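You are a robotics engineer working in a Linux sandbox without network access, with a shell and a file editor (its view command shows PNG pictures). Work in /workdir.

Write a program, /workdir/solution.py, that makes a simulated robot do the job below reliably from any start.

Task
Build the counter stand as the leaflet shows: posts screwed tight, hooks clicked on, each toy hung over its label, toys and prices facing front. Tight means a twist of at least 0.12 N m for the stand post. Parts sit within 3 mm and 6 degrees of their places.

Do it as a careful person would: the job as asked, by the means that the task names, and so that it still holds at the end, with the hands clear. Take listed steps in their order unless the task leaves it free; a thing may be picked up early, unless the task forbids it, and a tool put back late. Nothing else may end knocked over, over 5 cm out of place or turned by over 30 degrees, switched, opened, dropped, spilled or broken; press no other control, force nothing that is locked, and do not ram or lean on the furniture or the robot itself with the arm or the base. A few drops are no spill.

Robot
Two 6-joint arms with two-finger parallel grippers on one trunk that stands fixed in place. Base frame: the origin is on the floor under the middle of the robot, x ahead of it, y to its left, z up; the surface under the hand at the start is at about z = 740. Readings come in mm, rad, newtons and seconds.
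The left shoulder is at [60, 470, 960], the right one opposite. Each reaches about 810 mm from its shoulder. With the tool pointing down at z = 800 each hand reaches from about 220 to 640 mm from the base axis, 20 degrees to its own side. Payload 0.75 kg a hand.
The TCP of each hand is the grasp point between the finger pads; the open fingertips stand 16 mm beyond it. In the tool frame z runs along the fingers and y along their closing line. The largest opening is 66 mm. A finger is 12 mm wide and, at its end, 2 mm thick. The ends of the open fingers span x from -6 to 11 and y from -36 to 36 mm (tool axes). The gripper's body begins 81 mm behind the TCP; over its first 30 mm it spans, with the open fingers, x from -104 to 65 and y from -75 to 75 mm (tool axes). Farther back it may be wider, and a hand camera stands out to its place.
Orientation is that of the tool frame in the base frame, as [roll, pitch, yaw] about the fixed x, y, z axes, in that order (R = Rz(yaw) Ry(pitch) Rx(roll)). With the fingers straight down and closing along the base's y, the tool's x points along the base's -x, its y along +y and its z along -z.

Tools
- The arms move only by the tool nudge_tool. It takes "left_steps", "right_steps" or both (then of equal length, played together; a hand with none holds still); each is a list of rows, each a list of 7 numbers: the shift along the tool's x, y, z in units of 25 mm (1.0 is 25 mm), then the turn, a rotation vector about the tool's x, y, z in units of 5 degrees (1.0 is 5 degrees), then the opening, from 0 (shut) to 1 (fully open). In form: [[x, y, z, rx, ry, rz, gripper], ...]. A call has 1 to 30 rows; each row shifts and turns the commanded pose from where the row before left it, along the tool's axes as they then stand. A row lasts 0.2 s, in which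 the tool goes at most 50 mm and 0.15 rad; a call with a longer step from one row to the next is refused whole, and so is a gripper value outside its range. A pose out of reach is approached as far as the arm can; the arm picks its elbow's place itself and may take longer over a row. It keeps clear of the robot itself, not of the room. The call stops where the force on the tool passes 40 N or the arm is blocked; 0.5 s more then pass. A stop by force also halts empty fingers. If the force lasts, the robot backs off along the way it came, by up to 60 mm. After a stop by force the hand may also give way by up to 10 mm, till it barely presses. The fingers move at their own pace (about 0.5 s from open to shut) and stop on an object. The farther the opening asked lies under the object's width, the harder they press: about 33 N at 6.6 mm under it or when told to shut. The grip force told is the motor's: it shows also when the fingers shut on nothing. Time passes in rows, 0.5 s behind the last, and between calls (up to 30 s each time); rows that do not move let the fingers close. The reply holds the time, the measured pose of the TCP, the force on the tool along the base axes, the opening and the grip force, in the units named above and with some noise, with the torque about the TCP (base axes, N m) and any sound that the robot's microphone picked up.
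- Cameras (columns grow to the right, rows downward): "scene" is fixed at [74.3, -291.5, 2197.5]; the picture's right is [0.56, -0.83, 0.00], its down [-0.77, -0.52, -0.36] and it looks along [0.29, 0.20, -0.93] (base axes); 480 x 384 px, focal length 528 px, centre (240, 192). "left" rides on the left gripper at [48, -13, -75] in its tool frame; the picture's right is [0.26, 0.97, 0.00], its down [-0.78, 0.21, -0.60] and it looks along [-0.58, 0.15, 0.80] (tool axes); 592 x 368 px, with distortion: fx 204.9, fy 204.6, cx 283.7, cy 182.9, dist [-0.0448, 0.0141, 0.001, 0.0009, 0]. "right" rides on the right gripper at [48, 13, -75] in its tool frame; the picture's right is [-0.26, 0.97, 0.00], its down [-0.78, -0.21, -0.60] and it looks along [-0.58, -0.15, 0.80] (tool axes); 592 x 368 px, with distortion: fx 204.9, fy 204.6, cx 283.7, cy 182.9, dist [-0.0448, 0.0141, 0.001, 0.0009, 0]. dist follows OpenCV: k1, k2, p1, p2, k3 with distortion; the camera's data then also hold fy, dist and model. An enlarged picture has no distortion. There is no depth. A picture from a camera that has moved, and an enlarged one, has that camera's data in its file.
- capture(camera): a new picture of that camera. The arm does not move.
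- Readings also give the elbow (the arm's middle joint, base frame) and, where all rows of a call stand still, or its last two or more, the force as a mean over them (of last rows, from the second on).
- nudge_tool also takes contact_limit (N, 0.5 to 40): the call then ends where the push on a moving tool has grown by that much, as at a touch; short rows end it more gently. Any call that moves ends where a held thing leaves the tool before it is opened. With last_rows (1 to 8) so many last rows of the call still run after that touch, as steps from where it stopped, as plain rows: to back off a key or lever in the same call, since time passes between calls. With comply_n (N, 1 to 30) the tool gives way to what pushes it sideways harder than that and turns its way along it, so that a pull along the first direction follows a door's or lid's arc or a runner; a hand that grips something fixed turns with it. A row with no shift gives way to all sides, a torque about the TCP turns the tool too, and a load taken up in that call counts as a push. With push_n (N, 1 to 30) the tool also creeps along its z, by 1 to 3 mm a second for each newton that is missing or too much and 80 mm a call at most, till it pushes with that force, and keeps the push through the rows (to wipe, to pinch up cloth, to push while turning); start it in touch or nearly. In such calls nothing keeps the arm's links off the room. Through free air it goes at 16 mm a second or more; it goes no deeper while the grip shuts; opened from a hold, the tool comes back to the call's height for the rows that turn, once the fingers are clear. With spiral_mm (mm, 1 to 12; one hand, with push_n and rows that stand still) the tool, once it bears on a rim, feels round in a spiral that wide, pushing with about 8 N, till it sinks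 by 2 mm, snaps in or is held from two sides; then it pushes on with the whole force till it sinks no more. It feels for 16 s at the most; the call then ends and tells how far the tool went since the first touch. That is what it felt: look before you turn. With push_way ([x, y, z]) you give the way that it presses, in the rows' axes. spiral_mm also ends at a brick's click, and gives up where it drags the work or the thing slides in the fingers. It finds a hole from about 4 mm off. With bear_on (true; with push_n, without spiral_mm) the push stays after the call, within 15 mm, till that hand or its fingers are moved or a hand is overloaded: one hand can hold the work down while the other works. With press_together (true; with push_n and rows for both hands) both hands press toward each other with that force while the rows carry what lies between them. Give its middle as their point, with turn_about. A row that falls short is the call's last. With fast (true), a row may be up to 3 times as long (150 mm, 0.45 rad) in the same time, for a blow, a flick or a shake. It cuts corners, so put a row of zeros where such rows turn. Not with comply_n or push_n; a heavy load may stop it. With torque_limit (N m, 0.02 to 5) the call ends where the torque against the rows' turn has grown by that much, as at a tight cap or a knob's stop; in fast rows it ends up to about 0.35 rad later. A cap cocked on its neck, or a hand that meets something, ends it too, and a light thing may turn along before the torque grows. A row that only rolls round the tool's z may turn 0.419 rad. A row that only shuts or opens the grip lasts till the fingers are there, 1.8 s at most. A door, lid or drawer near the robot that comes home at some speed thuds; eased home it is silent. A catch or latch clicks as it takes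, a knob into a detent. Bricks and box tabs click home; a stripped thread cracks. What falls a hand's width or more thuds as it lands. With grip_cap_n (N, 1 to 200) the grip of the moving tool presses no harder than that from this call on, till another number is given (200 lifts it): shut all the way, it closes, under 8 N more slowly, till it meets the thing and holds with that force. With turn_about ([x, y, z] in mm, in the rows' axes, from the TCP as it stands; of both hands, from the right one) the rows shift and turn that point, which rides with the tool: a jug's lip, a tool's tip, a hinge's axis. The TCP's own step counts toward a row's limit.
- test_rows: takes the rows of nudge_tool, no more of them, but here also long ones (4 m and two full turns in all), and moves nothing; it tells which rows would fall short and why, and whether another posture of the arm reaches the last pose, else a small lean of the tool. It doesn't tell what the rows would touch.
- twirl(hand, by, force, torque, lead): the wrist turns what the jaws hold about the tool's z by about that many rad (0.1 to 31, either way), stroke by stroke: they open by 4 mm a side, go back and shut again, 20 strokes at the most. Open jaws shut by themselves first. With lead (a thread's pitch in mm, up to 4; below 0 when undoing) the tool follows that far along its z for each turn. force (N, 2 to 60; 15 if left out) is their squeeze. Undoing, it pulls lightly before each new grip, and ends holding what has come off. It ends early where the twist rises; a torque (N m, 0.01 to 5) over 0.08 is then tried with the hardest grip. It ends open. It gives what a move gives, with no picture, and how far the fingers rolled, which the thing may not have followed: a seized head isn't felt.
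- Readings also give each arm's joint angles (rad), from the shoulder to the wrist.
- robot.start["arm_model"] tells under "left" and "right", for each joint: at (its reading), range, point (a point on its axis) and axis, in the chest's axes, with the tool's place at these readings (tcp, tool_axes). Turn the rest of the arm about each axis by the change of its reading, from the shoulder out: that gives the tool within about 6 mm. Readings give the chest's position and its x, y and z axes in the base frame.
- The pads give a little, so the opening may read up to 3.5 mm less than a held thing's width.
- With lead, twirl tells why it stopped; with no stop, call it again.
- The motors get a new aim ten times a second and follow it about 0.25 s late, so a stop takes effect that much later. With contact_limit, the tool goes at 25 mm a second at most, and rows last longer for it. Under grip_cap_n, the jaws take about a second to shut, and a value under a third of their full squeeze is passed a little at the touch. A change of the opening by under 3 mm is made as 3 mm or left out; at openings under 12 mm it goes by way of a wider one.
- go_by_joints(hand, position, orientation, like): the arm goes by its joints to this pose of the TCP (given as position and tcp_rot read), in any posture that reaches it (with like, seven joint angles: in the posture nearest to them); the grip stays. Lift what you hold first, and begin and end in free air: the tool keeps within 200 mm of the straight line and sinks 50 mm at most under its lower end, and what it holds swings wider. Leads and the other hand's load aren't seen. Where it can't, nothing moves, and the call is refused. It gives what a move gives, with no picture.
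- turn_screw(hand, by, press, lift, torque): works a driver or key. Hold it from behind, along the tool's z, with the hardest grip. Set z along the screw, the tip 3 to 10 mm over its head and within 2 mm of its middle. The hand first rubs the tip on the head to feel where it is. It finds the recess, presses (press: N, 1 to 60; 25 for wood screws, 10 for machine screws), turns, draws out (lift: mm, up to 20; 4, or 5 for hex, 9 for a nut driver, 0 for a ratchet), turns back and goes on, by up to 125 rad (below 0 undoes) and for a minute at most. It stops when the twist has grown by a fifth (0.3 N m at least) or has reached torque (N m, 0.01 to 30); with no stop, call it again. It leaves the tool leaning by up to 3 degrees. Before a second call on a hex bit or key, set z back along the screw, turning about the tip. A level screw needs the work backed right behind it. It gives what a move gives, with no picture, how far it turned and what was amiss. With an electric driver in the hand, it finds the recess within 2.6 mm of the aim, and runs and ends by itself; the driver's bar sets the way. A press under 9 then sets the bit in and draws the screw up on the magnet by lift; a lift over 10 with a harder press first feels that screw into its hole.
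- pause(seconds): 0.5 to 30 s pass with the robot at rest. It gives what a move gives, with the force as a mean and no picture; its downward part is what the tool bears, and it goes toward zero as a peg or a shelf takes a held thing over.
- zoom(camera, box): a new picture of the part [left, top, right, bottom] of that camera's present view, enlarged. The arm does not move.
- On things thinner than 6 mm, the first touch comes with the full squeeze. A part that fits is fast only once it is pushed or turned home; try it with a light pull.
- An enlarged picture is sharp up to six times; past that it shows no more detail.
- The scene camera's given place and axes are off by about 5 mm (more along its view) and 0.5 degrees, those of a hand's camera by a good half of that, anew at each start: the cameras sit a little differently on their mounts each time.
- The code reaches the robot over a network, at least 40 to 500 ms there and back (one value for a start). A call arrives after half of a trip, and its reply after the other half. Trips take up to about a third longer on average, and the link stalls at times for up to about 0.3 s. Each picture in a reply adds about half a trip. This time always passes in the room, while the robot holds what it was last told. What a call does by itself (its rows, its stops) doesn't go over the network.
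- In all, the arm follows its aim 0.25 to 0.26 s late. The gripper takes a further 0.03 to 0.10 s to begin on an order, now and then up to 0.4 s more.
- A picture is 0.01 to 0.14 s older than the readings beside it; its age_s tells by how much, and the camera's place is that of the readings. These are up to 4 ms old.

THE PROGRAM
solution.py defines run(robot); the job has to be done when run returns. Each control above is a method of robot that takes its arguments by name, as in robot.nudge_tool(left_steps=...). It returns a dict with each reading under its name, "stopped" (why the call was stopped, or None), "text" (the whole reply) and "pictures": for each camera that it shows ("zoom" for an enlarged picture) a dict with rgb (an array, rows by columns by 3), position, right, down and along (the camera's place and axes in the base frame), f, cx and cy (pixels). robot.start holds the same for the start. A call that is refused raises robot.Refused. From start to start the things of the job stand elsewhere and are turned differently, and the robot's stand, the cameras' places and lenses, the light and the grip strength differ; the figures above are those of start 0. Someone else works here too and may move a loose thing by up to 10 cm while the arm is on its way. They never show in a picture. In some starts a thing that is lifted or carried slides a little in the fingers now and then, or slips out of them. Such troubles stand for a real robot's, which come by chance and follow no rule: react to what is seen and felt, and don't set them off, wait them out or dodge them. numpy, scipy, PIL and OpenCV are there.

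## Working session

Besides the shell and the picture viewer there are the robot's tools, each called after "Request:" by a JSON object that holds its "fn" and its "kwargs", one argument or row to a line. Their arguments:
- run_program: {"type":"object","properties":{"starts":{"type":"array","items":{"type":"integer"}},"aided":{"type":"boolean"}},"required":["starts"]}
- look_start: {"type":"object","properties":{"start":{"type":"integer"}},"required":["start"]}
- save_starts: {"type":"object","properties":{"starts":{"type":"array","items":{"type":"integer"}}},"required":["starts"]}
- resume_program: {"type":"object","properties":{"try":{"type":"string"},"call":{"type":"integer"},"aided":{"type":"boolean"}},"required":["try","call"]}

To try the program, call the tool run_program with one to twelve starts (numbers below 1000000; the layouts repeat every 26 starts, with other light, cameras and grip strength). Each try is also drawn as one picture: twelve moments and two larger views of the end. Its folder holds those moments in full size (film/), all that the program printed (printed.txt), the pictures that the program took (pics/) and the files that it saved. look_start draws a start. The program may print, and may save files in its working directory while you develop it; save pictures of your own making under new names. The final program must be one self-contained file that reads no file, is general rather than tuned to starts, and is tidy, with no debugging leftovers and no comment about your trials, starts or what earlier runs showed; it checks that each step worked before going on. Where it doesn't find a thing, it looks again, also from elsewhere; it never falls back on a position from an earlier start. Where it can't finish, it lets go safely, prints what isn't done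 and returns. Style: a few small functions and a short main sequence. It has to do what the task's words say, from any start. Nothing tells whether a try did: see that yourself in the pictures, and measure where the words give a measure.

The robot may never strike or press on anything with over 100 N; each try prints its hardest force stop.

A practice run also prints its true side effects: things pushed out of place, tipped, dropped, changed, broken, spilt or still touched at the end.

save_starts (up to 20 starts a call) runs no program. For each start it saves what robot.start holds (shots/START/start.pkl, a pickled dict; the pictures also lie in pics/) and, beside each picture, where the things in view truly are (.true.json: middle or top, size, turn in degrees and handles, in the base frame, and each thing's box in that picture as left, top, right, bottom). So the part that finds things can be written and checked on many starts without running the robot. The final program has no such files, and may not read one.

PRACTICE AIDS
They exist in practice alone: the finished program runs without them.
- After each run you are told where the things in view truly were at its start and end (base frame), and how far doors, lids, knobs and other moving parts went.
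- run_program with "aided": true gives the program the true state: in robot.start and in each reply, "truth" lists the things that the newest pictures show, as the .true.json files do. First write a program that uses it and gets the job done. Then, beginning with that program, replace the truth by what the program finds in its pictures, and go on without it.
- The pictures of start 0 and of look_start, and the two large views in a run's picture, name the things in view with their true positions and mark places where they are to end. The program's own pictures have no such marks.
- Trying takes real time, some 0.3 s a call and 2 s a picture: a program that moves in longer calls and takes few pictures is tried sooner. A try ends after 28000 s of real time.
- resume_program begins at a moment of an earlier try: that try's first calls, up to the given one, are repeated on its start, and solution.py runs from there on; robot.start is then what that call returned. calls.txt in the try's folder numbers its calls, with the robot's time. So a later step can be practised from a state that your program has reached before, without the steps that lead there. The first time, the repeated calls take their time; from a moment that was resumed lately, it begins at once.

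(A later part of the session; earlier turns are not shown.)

View /workdir/tmp/m.png

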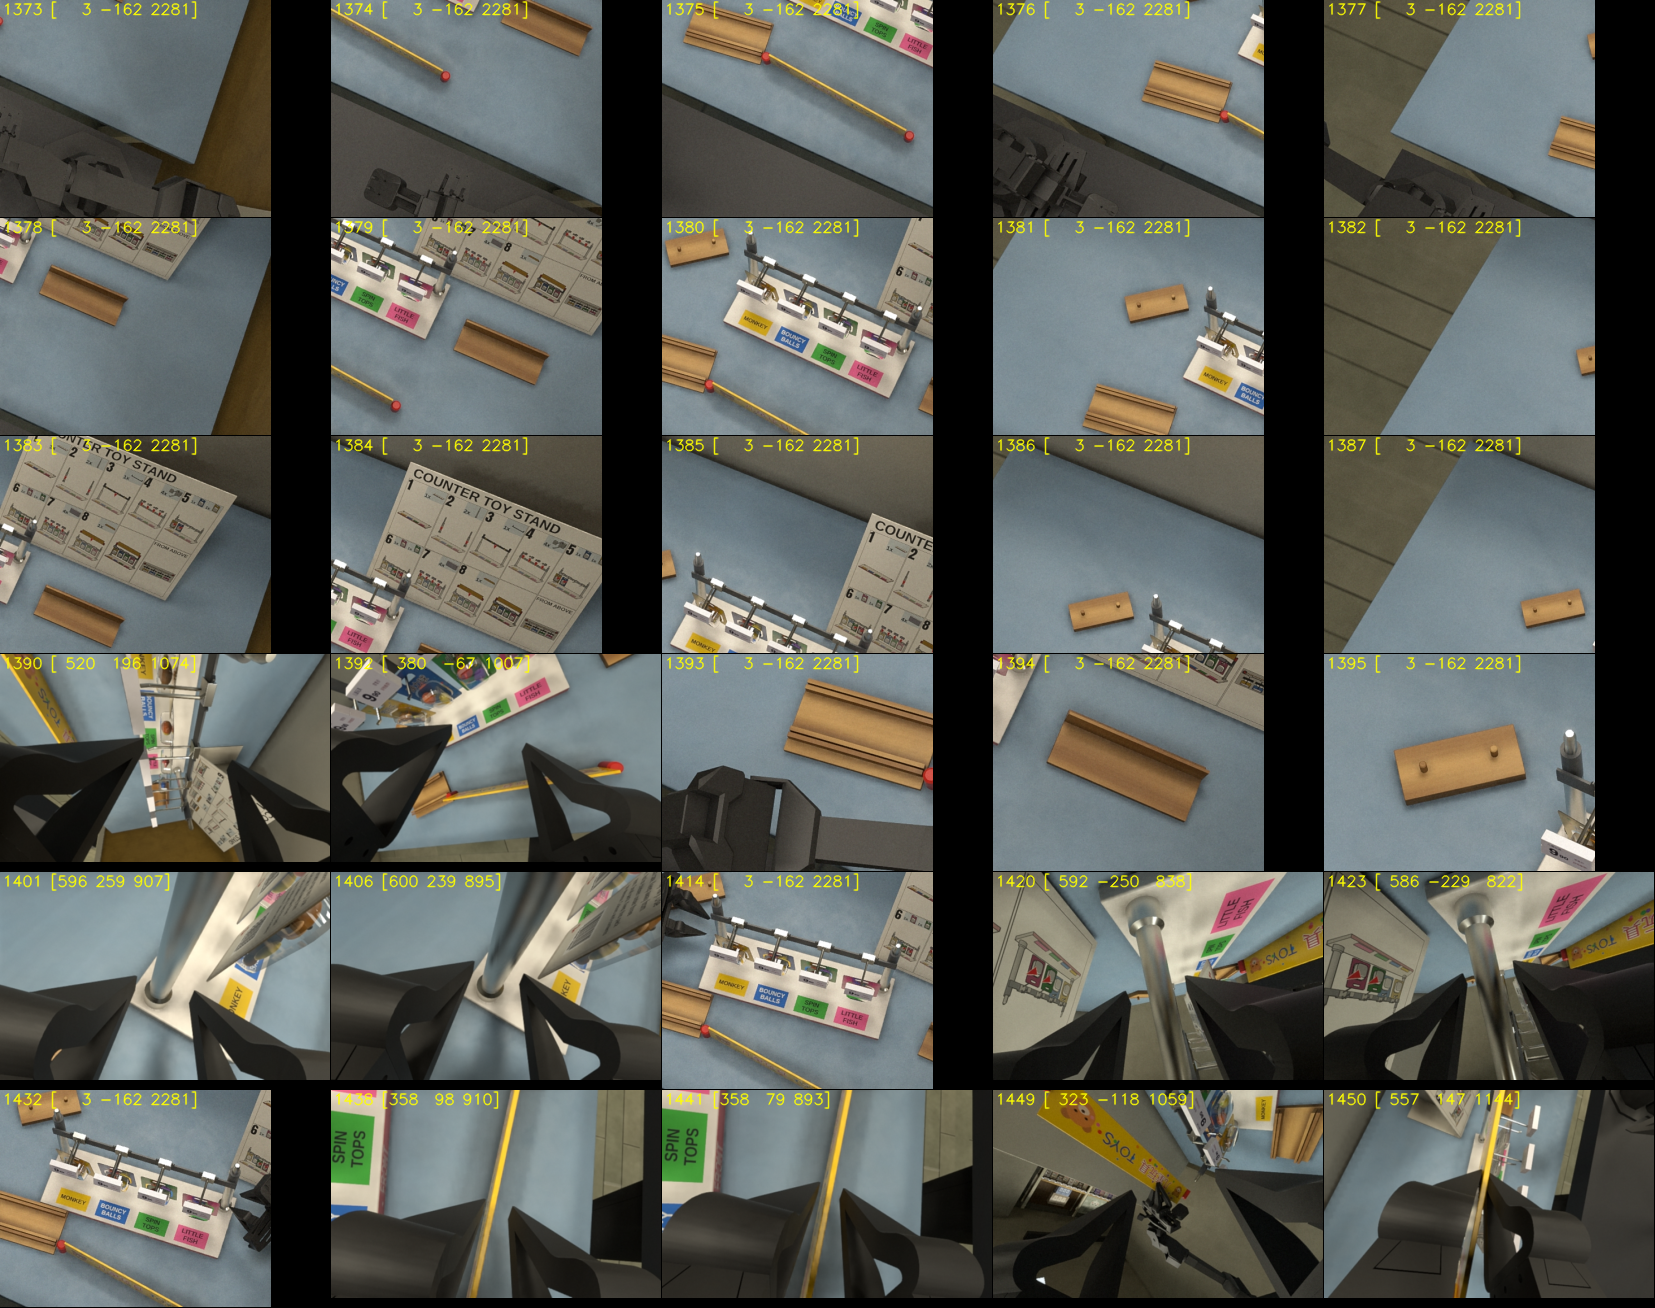

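```bash
cd /workdir; W=330 C=5 N=15 ./pm 057_start169 1321-1341 1346-1357 1367-1370; cp tmp/m.png tmp/m2.png;  ./pl 057_start161 350 96 250 1590; tail -1 runs/057_start161/calls.txt
```

```text
1593 [ 326  -71 1004]; 1594 [ 459   97 1000]; 1598 [ 326  -71 1004]; 1599 [458  97 980]; 1602 [ 459  126 1012]; 1603 [ 326  -71 1005]; 1619 [ 345   11 1001]; 1620 [ 473  -49 1081]; 1622 [ 345   11 1001]; 1626 [ 345   11 1001]; 1627 [ 472  -48 1056]; 1631 [ 345   11 1001]; 1632 [ 473  -50 1036]; 1635 [ 345   11 1001]; 1636 [ 474  -68 1080]; 1662 [334 143 908]; 1665 [332 127 888]; 1682 [ 295  -87 1144]; 1685 [ 288  143 1132]; 1688 [ 209   14 1083]; 1710 [ 344  260 1029]; 1712 [ 342  -10 1056]; 1745 [299  59 950]; 1746 [299  59 950]; 1747 [299  59 950]; 1748 [299  59 950]; 1749 [299  59 950]; 1750 [300  59 950]; 1751 [300  59 950]; 1758 [ 322  -28 1038]; 1761 [288 -90 998]; 1783 [341 -13 997]; 1784 [ 464 -122 1062]; 1786 [341 -13 997]; 1790 [341 -13 997]; 1791 [ 466 -120 1038]; 1796 [340 -13 998]; 1797 [ 466 -121 1017]; 1800 [340 -13 998]; 1730 3412.0 s nudge_tool
```

View /workdir/tmp/m2.png

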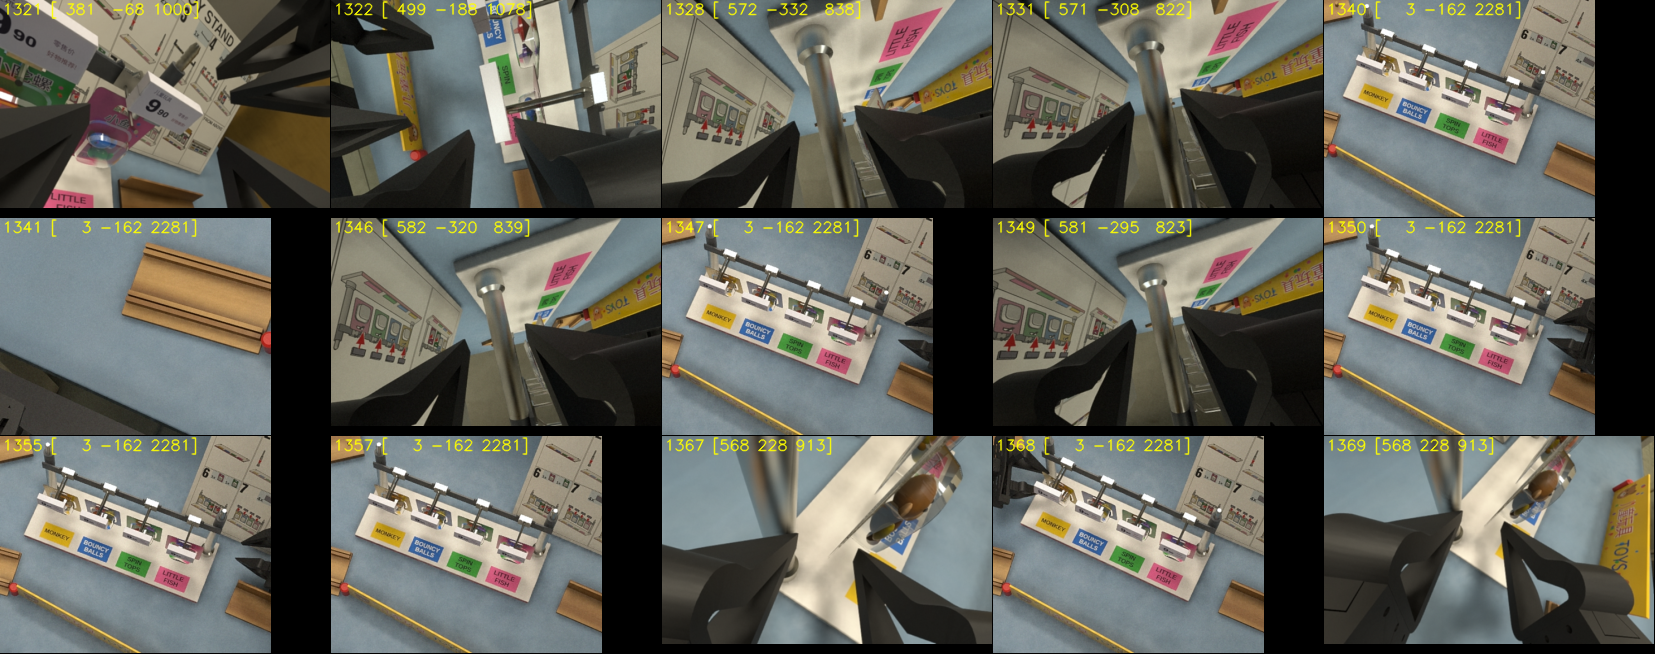

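```bash
cd /workdir && wc -l src/* && cat src/80*
```

```text
    31 src/00_head.py
    67 src/10_geometry.py
   156 src/20_shapes.py
   101 src/30_belief.py
   191 src/40_vision.py
    57 src/45_print.py
   385 src/50_arm.py
   130 src/60_world.py
   234 src/65_survey.py
   170 src/70_kinds.py
   427 src/80_handling.py
   103 src/85_fastening.py
   176 src/87_towing.py
   102 src/90_main.py
  2330 total
# --------------------------------------------------------------------------------- picking, handing over, setting in

NUDGE = scatter((1.5, 1.5, 0), (0, 0, 0.4))
SLIP = scatter((7, 1.5, 7), (6, 9, 6))
SWINGS = pose(10 * Z, np.arange(-100, 101, 20)[:, None] * DEG * Y) @ pose(-10 * Z)


def pick_costs(world, part, obstacles):
    """The cost of each grip on a part that lies on the table, by arm, skew, turn and grip, and the tool poses."""
    kind, skews = part.kind, part.kind.skews[:, None, None]
    tips = part.pose @ kind.grips @ pose(8 * Z)
    axes = {CARDS: X, BARS: kind.grips[..., 0, :3]}.get(kind, tips[..., 2, :3])
    tools = tips @ pose(turn=skews[..., None] * axes) @ pose(-8 * Z)
    steps = [tools @ BACK, tools @ pose(-20 * Z), tools, pose(40 * Z) @ tools]
    for least in (0.8, -4):  # Where there is no other way, the fingers may brush against things.
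        costs = np.array([arm.effort(steps, obstacles, opening_for(kind.widths + 16 * abs(skews)), least)
                          for arm in world.arms]) + 10 * (least < 0)
        if costs.min() < np.inf:
            break
    return costs + kind.costs + (2 if kind is CARDS else 8) * abs(skews), tools


def seat_costs(arm, part, grips, widths, least=0.8):
    """The cost of setting a part into its seat with each of some grips."""
    tools, obstacles = [step @ grips for step in part.way(25)], arm.world.obstacles(part)
    return arm.effort(tools + [tools[-1] @ BACK], obstacles, opening_for(widths), least)


def costs_to_go(world, part):
    """For each arm and grip, the least cost of getting the part into its seat, by handovers if need be."""
    kind = part.kind
    costs = np.array([seat_costs(arm, part, kind.grips, kind.widths).min(0) for arm in world.arms]) + kind.costs
    for _ in range(3):
        costs = np.minimum(costs, (kind.handovers + costs[::-1, None]).min(2))
    return costs


def reach_for(arm, body, grip, opening):
    """Brings the open fingers round a body, looking on the way whether it is still there."""
    world = arm.world
    arm.open_to(opening)
    arm.travel(arm.solve(body.pose @ grip @ BACK))
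    body.loosen(NUDGE, pose(body.middle))
    for back in (45, 18):
        arm.settle(body.pose @ grip @ pose(-back * Z), within=back / 12)
        seen = world.look(arm.camera, (body.pose @ grip)[:3, 3], 75, body)[0] or world.glimpse(body)
        if not seen and body not in arm.other.carried:
            body.known = False
            raise Mishap(f"the {body.name} is not where it was")
        if norm(turn_of(inv(arm.tool.pose) @ body.pose @ grip)) > 25 * DEG:
            raise Mishap(f"the {body.name} lies another way round")
    arm.settle(body.pose @ grip, within=1.8)


def close_on(arm, part, grip, width):
    opening = arm.opening
    arm.grip(0)
    note('GRIP', part.name, width, arm.width, arm.squeeze)  # DEV
    if not arm.has_hold(width) or arm.width > opening - 6:
        part.known = part in arm.other.carried
        let_go(arm, width)
        raise Mishap(f"the fingers missed the {part.name}")
    part.put(arm.tool, inv(grip), scatter((2.5, 1, 2.5), (3, 4, 3)), arm.tool.pose)
    arm.held = part


def let_go(arm, width=0):
    arm.release()
    arm.grip(opening_for(max(width, arm.width + 1)))
    arm.glide(arm.tool.pose @ BACK, free=False)


def leave_on_table(arm, part):
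    part.put(None, part.pose, scatter(4, 3), pose(part.middle))
    let_go(arm)
    part.known = part.kind is not CARDS and arm.world.glimpse(part)


def is_buried(world, part):
    others = [(other.shape, other.pose) for other in world.parts if other.known and other is not part]
    return clearance(moved(drop_way(12, 18, 24, 30) @ part.pose, part.kind.balls), others).min() < -2


def pull(arm, part, rise):
    """Draws a held part over the table, clear of other things and by choice toward the arm."""
    shifts = pose(np.linspace(0.2, 1, 9)[:, None, None] * (75 * compass(24) + rise * Z))
    gaps = clearance(moved(shifts @ part.pose, part.kind.balls), arm.world.things(part), 10)
    costs = arm.effort(shifts @ arm.tool.pose, arm.obstacles(), arm.width) - gaps.sum(0)
    costs += norm(apply(shifts[-1], part.middle) - arm.shoulder[:3, 3], axis=1).clip(550) / 10
    note('PULL', costs.argmin(), costs.min())  # DEV
    if costs.min() < np.inf:
        arm.glide(shifts[-1, costs.argmin()] @ arm.tool.pose, 8, free=False)


def lift(arm, part):
    """Takes a part back out of its seat, or else straight up."""
    if part.at_seat:
        for step in part.way(10)[-2::-1]:
            if part.lag(-1) < norm((step - part.way()[-1])[:3, 3]):
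                arm.glide(pose((step - part.pose)[:3, 3]) @ arm.tool.pose, 8, free=False)
        return
    arm.glide(pose(40 * Z) @ arm.tool.pose, free=False)


def pick(world, part, later):
    """Picks a part up, minding what each arm and grip will cost `later`. Returns the arm."""
    if not part.known:
        locate(world, part)
    kind, (costs, tools) = part.kind, pick_costs(world, part, world.obstacles())
    may_slide = len(part.approaches) < 6 and part.pose[2, 2] > 0.9
    after_sliding = np.min(later) + 6 * np.any(later) if may_slide else np.inf
    costs += np.where(kind.costs < MAKESHIFT, later * np.ones((2, 1)), after_sliding)[:, None, None]
    approaches = (tools @ BACK)[..., :3, 3]
    costs += sum(5 * np.exp(-norm(approaches - tried, axis=-1) / 40) for tried in part.approaches)
    side, skew, turn, grip = np.unravel_index(costs.argmin(), costs.shape)
    note('PICK', part.name, side, skew, turn, grip, costs.min().round(1), np.isfinite(costs).sum(), kind.grips[0, grip, :3, 3], kind.grips[0, grip, :3, 2])  # DEV
    if costs.min() == np.inf:
        raise NoWay(f"no hand gets at the {part.name}")
    arm, angle, width = world.arms[side], kind.skews[skew], kind.widths[grip]
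    part.approaches += (approaches[skew, turn, grip],)
    arm.other.park()
    reach_for(arm, part, inv(part.pose) @ tools[skew, turn, grip], opening_for(width + 16 * abs(angle)))
    lay, neighbours = part.pose, {card: inv(part.pose) @ card.pose for card in world.cards_touching(part)}
    buried = not part.at_seat and (bool(neighbours) or is_buried(world, part))
    close_on(arm, part, kind.grips[turn, grip], width)
    if kind.costs[grip] >= MAKESHIFT:
        pull(arm, part, 2)
        leave_on_table(arm, part)
        return pick(world, part, later)
    if buried:
        pull(arm, part, 10)
    lift(arm, part)
    for card, beside in neighbours.items():
        if not (abs(beside[1, 3]) < 5 and beside[1, 1] > 0.995 and comes_along(arm, card, beside)):
            card.put(None, lay @ beside, scatter(8, 5))
            world.glimpse(card)
    return arm


def comes_along(arm, card, beside):
    """Whether a card that lay flush beside the held one is wedged into it."""
    world, held, camera = arm.world, arm.held, arm.other.camera
    card.put(held, beside, scatter(6, 6))
    held.loosen(SLIP, arm.tool.pose)
    card.hang_on(arm.tool)
    with contextlib.suppress(NoWay):
        arm.travel(meeting(arm, card, facing(130 * Y, -Y, X), WIDEST)[0])
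        for aside in (0, 0.5):
            world.view(arm.other, [held.middle, card.middle], card.pose[:3, 1] + RANDOM.normal(0, aside, 3), 280)
            picture = world.snap(camera, (held.middle + card.middle) / 2, 150)
            world.measure(camera, picture, held, 0.7)
            if world.measure(camera, picture, card, 0.7):
                note('CLING', twist_of(inv(held.pose @ beside) @ card.pose))  # DEV
                return True
    note('CLING', False)  # DEV
    return False


def fetch(world, part, later=0):
    """Gets a part into a hand, and has the other hand pull off what clings to it. Returns the arm."""
    arm = world.holder(part) or pick(world, part, later)
    for card in 3 * arm.carried:
        if card is not part and card in arm.carried and hand_over(arm, card) is not arm:
            put_down(arm.other)
    return arm


def meeting(giver, part, grip, width):
    """The giver's joint angles at which the other hand best takes the part with this grip, and the cost."""
    taker, count = giver.other, 2500
    places = RANDOM.uniform((300, -160, 860), (520, 160, 1120), (count, 3))
    gives = facing(places, RANDOM.normal((0.3, -giver.sign, -0.3), 0.6, (count, 3)), RANDOM.normal(0, 1, (count, 3)))
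    takes = gives @ part.local @ grip
    ease = np.minimum(leeway(giver.solve(gives)), leeway(taker.solve(takes)))
    gives, takes = (tools[np.argsort(-ease)[:250]] for tools in (gives, takes))
    obstacles = giver.world.obstacles(*giver.carried)
    costs = giver.effort([gives, gives @ BACK], obstacles, giver.width, 22) + gives[:, 2, 3] / 100
    costs += taker.effort([takes, takes @ BACK], obstacles, width, 22)
    costs += np.where(clearance(moved(gives, giver.load()), obstacles) > 22, 0, np.inf)
    swinging = abs(np.cross(giver.load()[:, :3].mean(0) - 12 * Z, gives[:, 2, :3])[:, 1])
    costs += norm(giver.solve(gives) - giver.joints, axis=1) / 4 + (swinging / 50) ** 2
    return giver.solve(gives[costs.argmin()]), costs.min()


def hand_over(giver, part, later=0):
    """Passes a part to the other hand, unless it turns out to have swung. Returns the arm that then holds it."""
    world, taker, kind = giver.world, giver.other, part.kind
    beside = {card: inv(part.local) @ card.local for card in giver.carried if card is not part}
    costs = kind.handover_costs(inv(part.local), giver.width, [(CARD, placed) for placed in beside.values()]) + later
    options = []
    for turn, grip in zip(*np.unravel_index(np.argsort(costs, axis=None)[:12], costs.shape)):
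        joints, cost = meeting(giver, part, kind.grips[turn, grip], kind.widths[grip])
        options.append((cost + costs[turn, grip], joints, kind.grips[turn, grip], kind.widths[grip]))
    cost, joints, grip, width = min(options, key=lambda option: option[0])
    note('HANDOVER', part.name, costs.min().round(1), np.array([o[0] for o in options]).round(), grip[:3, 3], grip[:3, 2])  # DEV
    if cost == np.inf:
        raise NoWay(f"the {part.name} cannot be handed over")
    taker.park()
    giver.travel(joints)
    _, closing, ahead, place = (part.pose @ grip)[:3].T
    if not examine(giver, part, [part.middle], closing * np.sign(closing @ (taker.tool.pose[:3, 3] - place)) - ahead):
        for card, placed in beside.items():
            card.local = part.local @ placed
        return giver
    reach_for(taker, part, grip, opening_for(width))
    close_on(taker, part, inv(part.pose) @ taker.tool.pose, width)
    if part is giver.held:
        let_go(giver)
    else:
        pull_apart(world)
    return taker


def pull_apart(world):
    """Parts two wedged cards, one in each hand, by a light and steady pull."""
    starts, gained = [arm.tool.pose for arm in world.arms], 0
    way = unit((starts[1] - starts[0])[:3, 3])
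    for _ in range(60):
        for arm, start, side in zip(world.arms, starts, both(1)):
            arm.follow([arm.goal, arm.solve(pose(side * (gained / 2 + 17) * way) @ start)], 5, free=False)
        world.call("pause", seconds=10)
        gained = np.diff([(arm.tool.pose - start)[:3, 3] @ way for arm, start in zip(world.arms, starts)])[0]
        note('APART', gained, *(arm.force for arm in world.arms))  # DEV
        if gained > 75:
            return
    raise Mishap("the cards do not come apart")


def examine(arm, part, spots, way, tools=()):
    """Measures how a part lies in the fingers, from where the other hand is not in the way of some tool poses.

    Returns whether it lies about as it was believed to.
    """
    world, camera, radius, believed = arm.world, arm.other.camera, part.shape.radius, part.local
    kept_free = [shape for tool in tools for shape in arm.shapes(arm.solve(tool))]
    part.loosen(scatter((3, 0.3, 3), (1, 6, 1)), arm.tool.pose)
    for widely in (False, True, True):
        world.view(arm.other, np.array(spots), way, 120 + radius + 40 * widely, kept_free)
        picture = world.snap(camera, part.middle, 25 + radius * (1 + widely))
        if widely:
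            world.choose(camera, picture, part, [(arm.tool, swung, SLIP, arm.tool.pose) for swung in SWINGS @ believed])
        if world.measure(camera, picture, part):
            world.look(arm.camera, part.middle, 25 + radius, part)
            return part.shape.mismatch(believed, part.local) < 20 * DEG
        part.local = believed
        spots, way = [*spots, part.middle], unit(way) + RANDOM.normal(0, 0.5, 3)
    put_down(arm)
    raise Mishap(f"the {part.name} does not show in the fingers")


def resting_poses(arm, part, count=30000):
    """Random poses on the table, with their costs, in which a held part nearly rests and the hand stays above it."""
    tilts = RANDOM.normal(0, (1, 1, 0), (800, 3)) * RANDOM.uniform(-0.1, 1, (800, 1)).clip(0)
    rests = RANDOM.integers(3 if part.kind in (BARS, HOOKS) else 2, size=len(tilts))
    places, hand = pose(turn=tilts) @ part.shape.rests[rests], hand_balls(opening_for(arm.width + 8))
    places[:, 2, 3] += arm.world.base.pose[2, 3] + 1 - apply(places, np.vstack(part.shape.ends))[..., 2].min(1)
    clear = clearance(moved(places @ inv(part.local), hand), FURNITURE[:1]) > 0
    costs = np.where(clear, (10 if part.kind in (CARDS, HOOKS) else 30) * norm(tilts, axis=1) + 3 * rests, np.inf)
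    chosen, yaws = RANDOM.choice(np.argsort(costs)[:30], count), RANDOM.uniform(0, 2 * np.pi, (count, 1))
    places = pose(RANDOM.uniform((230, -520, 0), (780, 660, 0), (count, 3)), yaws * Z) @ places[chosen]
    in_reach = leeway(arm.solve(places @ inv(part.local))) > 0.15
    return places[in_reach], costs[chosen][in_reach]


def put_down(arm, reserved=()):
    """Lays the held part on a free spot of the table."""
    world, part = arm.world, arm.held
    balls, (places, costs) = part.kind.balls, resting_poses(arm, part)
    things = [*world.things(*arm.carried), *world.stand_to_be(world.base.pose), *reserved]
    for every, count in ((len(balls) // 8, 1500), (2, 500)):
        gaps = clearance(moved(places, balls[::every]), things + FURNITURE[1:] + world.brinks, 45)
        kept = np.argsort(np.where(gaps > 5, costs - gaps / 3, np.inf))[:count]
        places, costs, gaps = places[kept], costs[kept], gaps[kept]
    tools, opening = places @ inv(part.local), opening_for(arm.width + 8)
    costs += np.where(gaps > 5, -gaps / 3, np.inf)
    costs += arm.effort([pose(50 * Z) @ tools, tools, tools @ BACK], FURNITURE + things, opening, 0)
    if costs.min() == np.inf:
        raise NoWay(f"there is no room to put the {part.name} down")
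    note('DOWN', part.name, np.isfinite(costs).sum(), costs.min().round(1), gaps[costs.argmin()].round(), places[costs.argmin(), :3, 3].round(), places[costs.argmin(), 2, :3].round(2))  # DEV
    arm.other.park()
    arm.travel(arm.solve(pose(50 * Z) @ tools[costs.argmin()]))
    arm.glide(tools[costs.argmin()], 6, free=False)
    leave_on_table(arm, part)


def carry_to_seat(arm, part):
    """Brings a held part before its seat, by handovers if need be. Returns the arm that then holds it."""
    world, turns = arm.world, part.kind.turns
    for _ in range(7):
        costs = seat_costs(arm, part, turns @ inv(part.local), arm.width, -1)
        note('SEAT', costs.min().round(1))  # DEV
        if costs.min() == np.inf:
            arm = hand_over(arm, part, costs_to_go(world, part)[world.arms.index(arm.other)])
            continue
        part.relabel(inv(turns[costs.argmin()]))
        arm.other.park()
        arm.travel(arm.solve(part.way(25)[0] @ inv(part.local)))
        tools, front = part.way() @ inv(part.local), [0, -0.7 * arm.sign, 0.4] - world.base.pose[:3, 1]
        steady = examine(arm, part, apply(part.way()[0], part.kind.spots), front, [*tools[[0, -1]], tools[-1] @ BACK])
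        if steady and seat_costs(arm, part, inv(part.local)[None], arm.width, -1) < np.inf:
            return arm
    raise Mishap(f"no grip gets the {part.name} to its seat")


def line_up(arm, part):
    """Brings a held part, by sight, to where its way into the seat begins."""
    world, spots = arm.world, part.kind.spots
    world.base.loosen(NUDGE)
    if not world.glimpse(world.base):
        raise Mishap("the base is not where it was")
    for cameras in ([arm.other.camera, world.scene], [arm.other.camera, arm.camera, world.scene]):
        for spot, camera in itertools.product(apply(part.way()[0], spots), cameras):
            world.look(camera, spot, 70, part, *part.mates)
        arm.settle(part.way()[0] @ inv(part.local), apply(part.local, spots))


def lag_at(arm, part, step):
    """Looks how far a held part lags behind a step of its way; NaN if it has been wrenched round in the fingers."""
    part.loosen(scatter((3, 0.3, 3), (1, 3, 1)), arm.tool.pose)
    arm.world.base.loosen(NUDGE / 4)
    seen = [arm.world.look(camera, part.middle, part.shape.radius + 25, part, *part.mates)[0]
            for camera in (arm.other.camera, arm.camera)]
    note('STEP', step, misfit(part), arm.force, any(seen))  # DEV
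    return part.lag(step) if any(seen) else np.nan


def slide_in(arm, part):
    """Slides a part home, pushing and wiggling where it sticks. Returns whether it is still in sight."""
    kind, spot = part.kind, part.kind.spots.mean(0)
    for step, ahead in enumerate(unit(np.diff(part.way()[:, :3, 3], axis=0)), 1):
        arm.glide(part.way()[step] @ inv(part.local), 5, free=False)
        forces = [kind.force, kind.force / 2]
        while (lag := lag_at(arm, part, step)) > (2.2 if kind is CARDS else kind.jam / 2) and forces:
            force, short = forces.pop(), apply(part.way()[step] - part.pose, spot) @ ahead
            if kind is CARDS and short < 4.5:  # The hook does not guide a card, so the hand has to.
                arm.settle(part.way()[step] @ inv(part.local), apply(part.local, spot))
            else:
                arm.press(force * ahead, apply(part.pose, spot), 2)
        if not lag < kind.jam:
            break
    return not np.isnan(lag)


def leave_in_seat(arm, part, in_sight=True):
    """Lets go of a part that is in far enough to drop home, and else takes it back out. Returns whether it was in."""
    if not in_sight or part.lag(-1 if part.kind is CARDS else 1) > part.kind.jam:
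        lift(arm, part)
        return False
    part.take_as_seated()
    let_go(arm)
    return True


def set_in(arm, part):
    for _ in range(3):
        line_up(arm, part)
        if leave_in_seat(arm, part, slide_in(arm, part)):
            return
        arm = carry_to_seat(arm, part)
    raise Mishap(f"the {part.name} jams")


def looks_seated(world, part, slack):
    """Looks, from several sides if need be, whether a part sits in its seat. None if it does not show at all."""
    radius, verdict = part.shape.radius, None
    for way in (None, (0.5, -1, 0.5), (-0.5, -1, 0.7), (0, -1, 0.3)):
        part.loosen(scatter(2, 100 / radius), pose(part.middle))
        world.base.loosen(NUDGE)
        if way:
            arm = world.free_arm(part.middle)
            arm.other.park()
            locate(world, world.base)
            world.view(arm, part.middle, world.base.pose[:3, :3] @ way, 140 + radius)
        cameras = [arm.camera for arm in world.arms
                   if arm.camera.covers(part.middle) and norm(arm.camera.pose[:3, 3] - part.middle) < 300 + radius]
        if cameras and part.kind is CARDS:  # It may have been brushed round on its hook.
            world.choose(cameras[0], world.snap(cameras[0], part.middle, radius + 40), part,
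                         [(part.host, part.seat @ pose(turn=yaw * DEG * Z), scatter(3, (2, 3, 2 + abs(yaw) / 8)))
                          for yaw in (0, -30, 30, -48, 48)])
        seen = [world.look(camera, part.middle, radius + 40, *part.mates, part)[-1] for camera in cameras]
        if any(seen) and (verdict := part.sits(slack)):
            break
    return verdict


def check_seated(world, part):
    if not (verdict := looks_seated(world, part, part.kind.slack)):
        part.hang_on(None)
        part.known, part.done = verdict is not None, False
        raise Mishap(f"the {part.name} does not sit in its seat")


def recover(arm, dropped):
    """After a mishap, frees a hand from the stand, and notes it if the part that it held is gone."""
    if part := arm.held:
        if dropped or not arm.has_hold(part.kind.widths.min()):
            if part.lag(0) < 40:
                part.take_as_seated()
            arm.release()
        elif part.at_seat:
            leave_in_seat(arm, part)
    if not arm.held and arm.opening == 0:
        arm.grip(opening_for(arm.width))


def attempt(world, step, *arguments):
    """Whether a step worked. If not, the empty hands draw back and what may have moved is no longer trusted."""
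    try:
        step(world, *arguments)
        return True
    except (Mishap, ValueError, IndexError, cv2.error) as mishap:
        print("Mishap:", mishap)
        if not isinstance(mishap, Mishap): note('CRASH', traceback.format_exc())  # DEV
        dropped = "left the tool" in str(mishap)
        note('MISHAP', mishap, [arm.width for arm in world.arms])  # DEV
    for arm in world.arms:
        with contextlib.suppress(Mishap):
            recover(arm, dropped)
    for arm in 2 * sorted(world.arms, key=lambda arm: arm.held is not None):
        with contextlib.suppress(Mishap):
            arm.park()
    with contextlib.suppress(Mishap):
        locate(world, world.base)
        for rack in [body for body in world.bodies if body.known and body.shape in RACKS]:
            rack.loosen(16 * NUDGE)
            world.look(world.scene, rack.middle, rack.shape.radius + 30, rack)
    return False
```

```bash
cd /workdir && cat src/70*
```

```text
# ------------------------------------------------------------------------------------------- how parts are handled

BACK = pose(-45 * Z)
MAKESHIFT = 7  # A grip that costs so much does not bear the part's weight; it serves to slide the part nearer.


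def pinches(point, closing, ahead, tilts, width, cost=0.0, depth=8.0):
    """Grips (tool pose, width, cost) whose tips reach `depth` mm past a point, tilted about the closing line."""
    return [(facing(point, apply(pose(turn=tilt * DEG * closing), ahead), side * closing)
             @ pose((-3.5, 0, depth - 15.5)), width, cost) for tilt in tilts for side in both(1)]


def opening_for(width):
    return np.minimum(width + 13, WIDEST)


class Kind:
    """A sort of part: its grips, its `way` into its seat, and the `spots` that meet the seat within `slack`.

    It may be pushed on with `force`, and has jammed if it then still lags by `jam` mm. In picking it up, the hand
    may be askew by one of the angles `skews`, since the part lines itself up as the fingers shut.
    """

    def __init__(self, shape, grips, way, spots, slack=4.5, force=9.0, jam=9.0, skews=(0,)):
        self.shape, self.balls, self.way, self.spots = shape, shape.balls(9), way, np.array(spots, float)
        self.turns, self.slack, self.force, self.jam, self.skews = shape.turns, slack, force, jam, np.array(skews) * DEG
        tools, widths, costs = (np.array(column) for column in zip(*grips))
        hands = moved(tools @ pose(-Z * [[[0]], [[15]], [[30]]]), hand_balls(opening_for(widths)))
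        kept = clearance(hands, [(shape, np.eye(4))]).min(0) > 1.5
        self.grips, self.widths, self.costs = self.turns[:, None] @ tools[kept], widths[kept], costs[kept]

    def handover_costs(self, grip, width, beside=()):
        """For each grip of a second hand, how near it comes to the hand that has the given grip, or to other things."""
        giver = [part for back in (0, 20, 45) for part in hand_shapes(grip @ pose(-back * Z), opening_for(width))]
        hands = moved(np.array([self.grips, self.grips @ pose(-25 * Z)]), hand_balls(opening_for(self.widths)))
        gaps = clearance(hands, [*giver, *hand_shapes(grip, width), *beside], 16).min(0)
        return np.where((gaps > 5) & (self.costs < MAKESHIFT), 6 - gaps / 8 + self.costs, np.inf)

    def resting_costs(self):
        """For each grip, how much the hand is in the way of putting the part squarely on the table."""
        hands = moved(self.shape.rests[:2, None] @ self.grips[0], hand_balls(opening_for(self.widths + 8)))
        return ((hands[..., 3] - hands[..., 2]).max(-1).clip(0, 10) + [[0], [3]]).min(0)

    def handovers(self):
        return np.array([self.handover_costs(*grip).min(0) for grip in zip(self.grips[0], self.widths)])


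class Part(Body):
    """A body that a `step` of the leaflet puts at the pose `seat` of its `host`, where it meets its `mates`."""
    done, tries, turned, approaches = False, 0, 0.0, ()

    def __init__(self, belief, step, name, kind, host, seat, mates=()):
        super().__init__(belief, name, kind.shape)
        self.kind, self.host, self.seat, self.home, self.other_mates = kind, host, seat, host.home @ seat, mates
        self.step, self.spread, self.propped = step, 4.0, 0.7 if kind.shape is PRICE else 9.0

    @property
    def mates(self):
        return self.other_mates or [self.host]

    def way(self, run_up=0):
        """The poses by which the part goes into its seat, after one that lies `run_up` mm before them."""
        steps = self.kind.way
        if run_up:
            steps = np.array([pose(run_up * unit(steps[0, :3, 3] - steps[1, :3, 3])) @ steps[0], *steps])
        return self.host.pose @ steps @ self.seat

    def offset(self, goal):
        """How far the spots that meet the seat lie from where they would be in the given pose."""
        spots = self.kind.spots
        return norm(apply(goal @ self.kind.turns, spots) - apply(self.pose, spots), axis=2).max(1).min()

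    def lag(self, step):
        """How far the part is from that stretch of its way which begins at a step."""
        return min(map(self.offset, line(*self.way()[[step, -1]], 2)))

    @property
    def at_seat(self):
        return self.known and self.lag(0) < 18

    def take_as_seated(self):
        self.put(self.host, self.seat, scatter(1.5, 80 / self.shape.radius))

    def sits(self, slack):
        seat = self.host.pose @ self.seat
        if self.shape is CARD:  # It may hang a little farther along the hook.
            seat = self.host.pose @ pose(np.clip(self.local[1, 3] - self.seat[1, 3], -8, 8) * Y) @ self.seat
        tilt = norm(seat[:3, 2] - self.pose[:3, 2]) if self.shape is POST else self.shape.mismatch(seat, self.pose)
        note('SITS', self.name, misfit(self))  # DEV
        return self.offset(seat) < slack and tilt < 6 * DEG

    def read_print(self, picture, placed, screens):
        """Adds up how the part looks, for each flip that keeps its outline and each design, and takes the best flip."""
        middle, read = self.shape.middle * Z, {CARD: read_card, PRICE: read_price}.get(self.shape)
        side = unit(inv(placed)[:3, 3] - middle)[1]
        if not read or abs(side) < 0.25 or self.done:
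            return
        rgb, shows = face_in(picture, self.shape, placed, screens)
        if shows.mean() < 0.35:
            return
        scores = np.array([read(rgb[::up, ::up], shows[::up, ::up], front == (side < 0))
                           for up in (1, -1) for front in (True, False)])
        if scores.max() > 0.3:
            looks = self.looks + scores * shows.mean()
            flip = looks.max(1).argmax()
            note('  PRINT', self.name, flip, scores[flip], scores.max(1))  # DEV
            self.looks = looks[np.arange(4) ^ flip]
            self.relabel(pose(middle, np.pi * [0 * X, Z, Y, X][flip]) @ pose(-middle))


def post_grips():
    for z, width, cost in ((50, 20, 0), (120, 20, 1.5), (185, 12, 3)):
        for tilt in (-30, 0, 20, 35, 50, 60):
            yield from pinches(z * Z, Y, X, [tilt], width, cost, 8 + abs(tilt) / 15)
    yield from pinches(13 * Z, Y, X, (30, 36, 39, 42), 28, 4, 6)


def bar_grips():
    for x in (-42, -18, -9, 0, 9, 18, 42):
        yield from pinches((x, -11.75, 12), Y, -Z, (-45, -38, -20, 0, 20, 38, 45), 3.5, (x / 16) ** 2, 7)
        for side in both(1):
            yield from pinches((x, -11.75, 11), Z, side * Y, (-35, 0, 35), 22, 1 + (x / 22) ** 2)
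    yield from pinches((0, -11.75, 11), Z, -Y, [0], 22, 5, 1.5)
    for x, aside in itertools.product(STUDS, (-0.2, 0, 0.2)):
        yield from pinches((x, 0, 37), unit((1, aside, 0)), -Z, range(-80, 81, 20), 20, MAKESHIFT, 9)


def header_grips():
    for x in range(-100, 101, 25):
        yield from pinches((x, 0, 48), Y, -Z, (0, 20, 32, 42), 4, abs(x) / 30, 13)


def hook_grips():
    for roll in np.linspace(-112.5, 112.5, 11):
        closing, ahead = apply(pose(turn=roll * DEG * Y), [X, -Z])
        for y in (-30, -56):
            yield from pinches((0, y, 11.8), closing, ahead, (-40, -20, 0, 20, 40), 3, abs(roll) / 100 - y / 60, 6)
    for side in both(1):
        yield from pinches((side * 7, 0, -6), Y, -side * X, range(-60, 61, 20), 10.6, 2, 4)
    yield from pinches((0, -81.3, 22), Y, -Z, (-90, -45, 0, 45, 90), 2.7, 3.5, 5)
    yield from pinches((0, 0, -6), X, -Z, range(-180, 1, 30), 24, 1, 6)


def card_grips():
    for side in both(1):
        for x, z, tilts, cost in ((26, 47, range(-45, 136, 15), 0), (26, 32, range(45, 136, 15), 0),
                                  (30, -49, range(90, 211, 15), 1), (31, -5, (60, 90, 120), 2)):
            yield from pinches((side * x, 0, z), side * Y, -Z, tilts, 1.6, cost, 7 - 2 * cost)
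    yield from pinches((0, 0, -50), Y, Z, (-30, 0, 30), 1.6, 2, 4)
    yield from pinches((0, -12, -13), X, Y, (-40, 0, 40), 46, 4, 7)


def price_grips():
    for x in (-15, 0, 15):
        yield from pinches((x, 0, 17), Y, -Z, range(-100, 101, 10), 11, abs(x) / 15, 7)
    yield from pinches((0, 0, 17), X, -Z, [*range(-60, 61, 10), *range(90, 271, 30)], 52, 1.5, 3)


def drop_way(*heights):
    return pose(np.outer(heights, Z))


POSTS = Kind(POST, post_grips(), drop_way(17, 2), [(0, 0, 0)], slack=8, jam=7.5)
BARS = Kind(BAR, bar_grips(), drop_way(82, 52, 25, 0), [(x, 0, 0) for x in STUDS], skews=(0, -15, 15, -25, 25, -35, 35))
HEADERS = Kind(HEADER, header_grips(), drop_way(31, 5, 0), [(x, 0, 0) for x in STUDS])
HOOKS = Kind(HOOK, hook_grips(), drop_way(26, 0), [(0, 0, -15)], skews=(0, -15, 15, -30, 30))
PRICES = Kind(PRICE, price_grips(), drop_way(20, -1), [(0, 0, 0)], force=6, jam=11.5, skews=(0, -15, 15, -30, 30))
CARDS = Kind(CARD, card_grips(), pose([(0, -46, 8), (0, -38, 8), (0, -24, 3), (0, 0, 2)]), [(0, 0, 43)],
             force=1.5, skews=(0, -20, 20, -35, 35, -45, 45))
```

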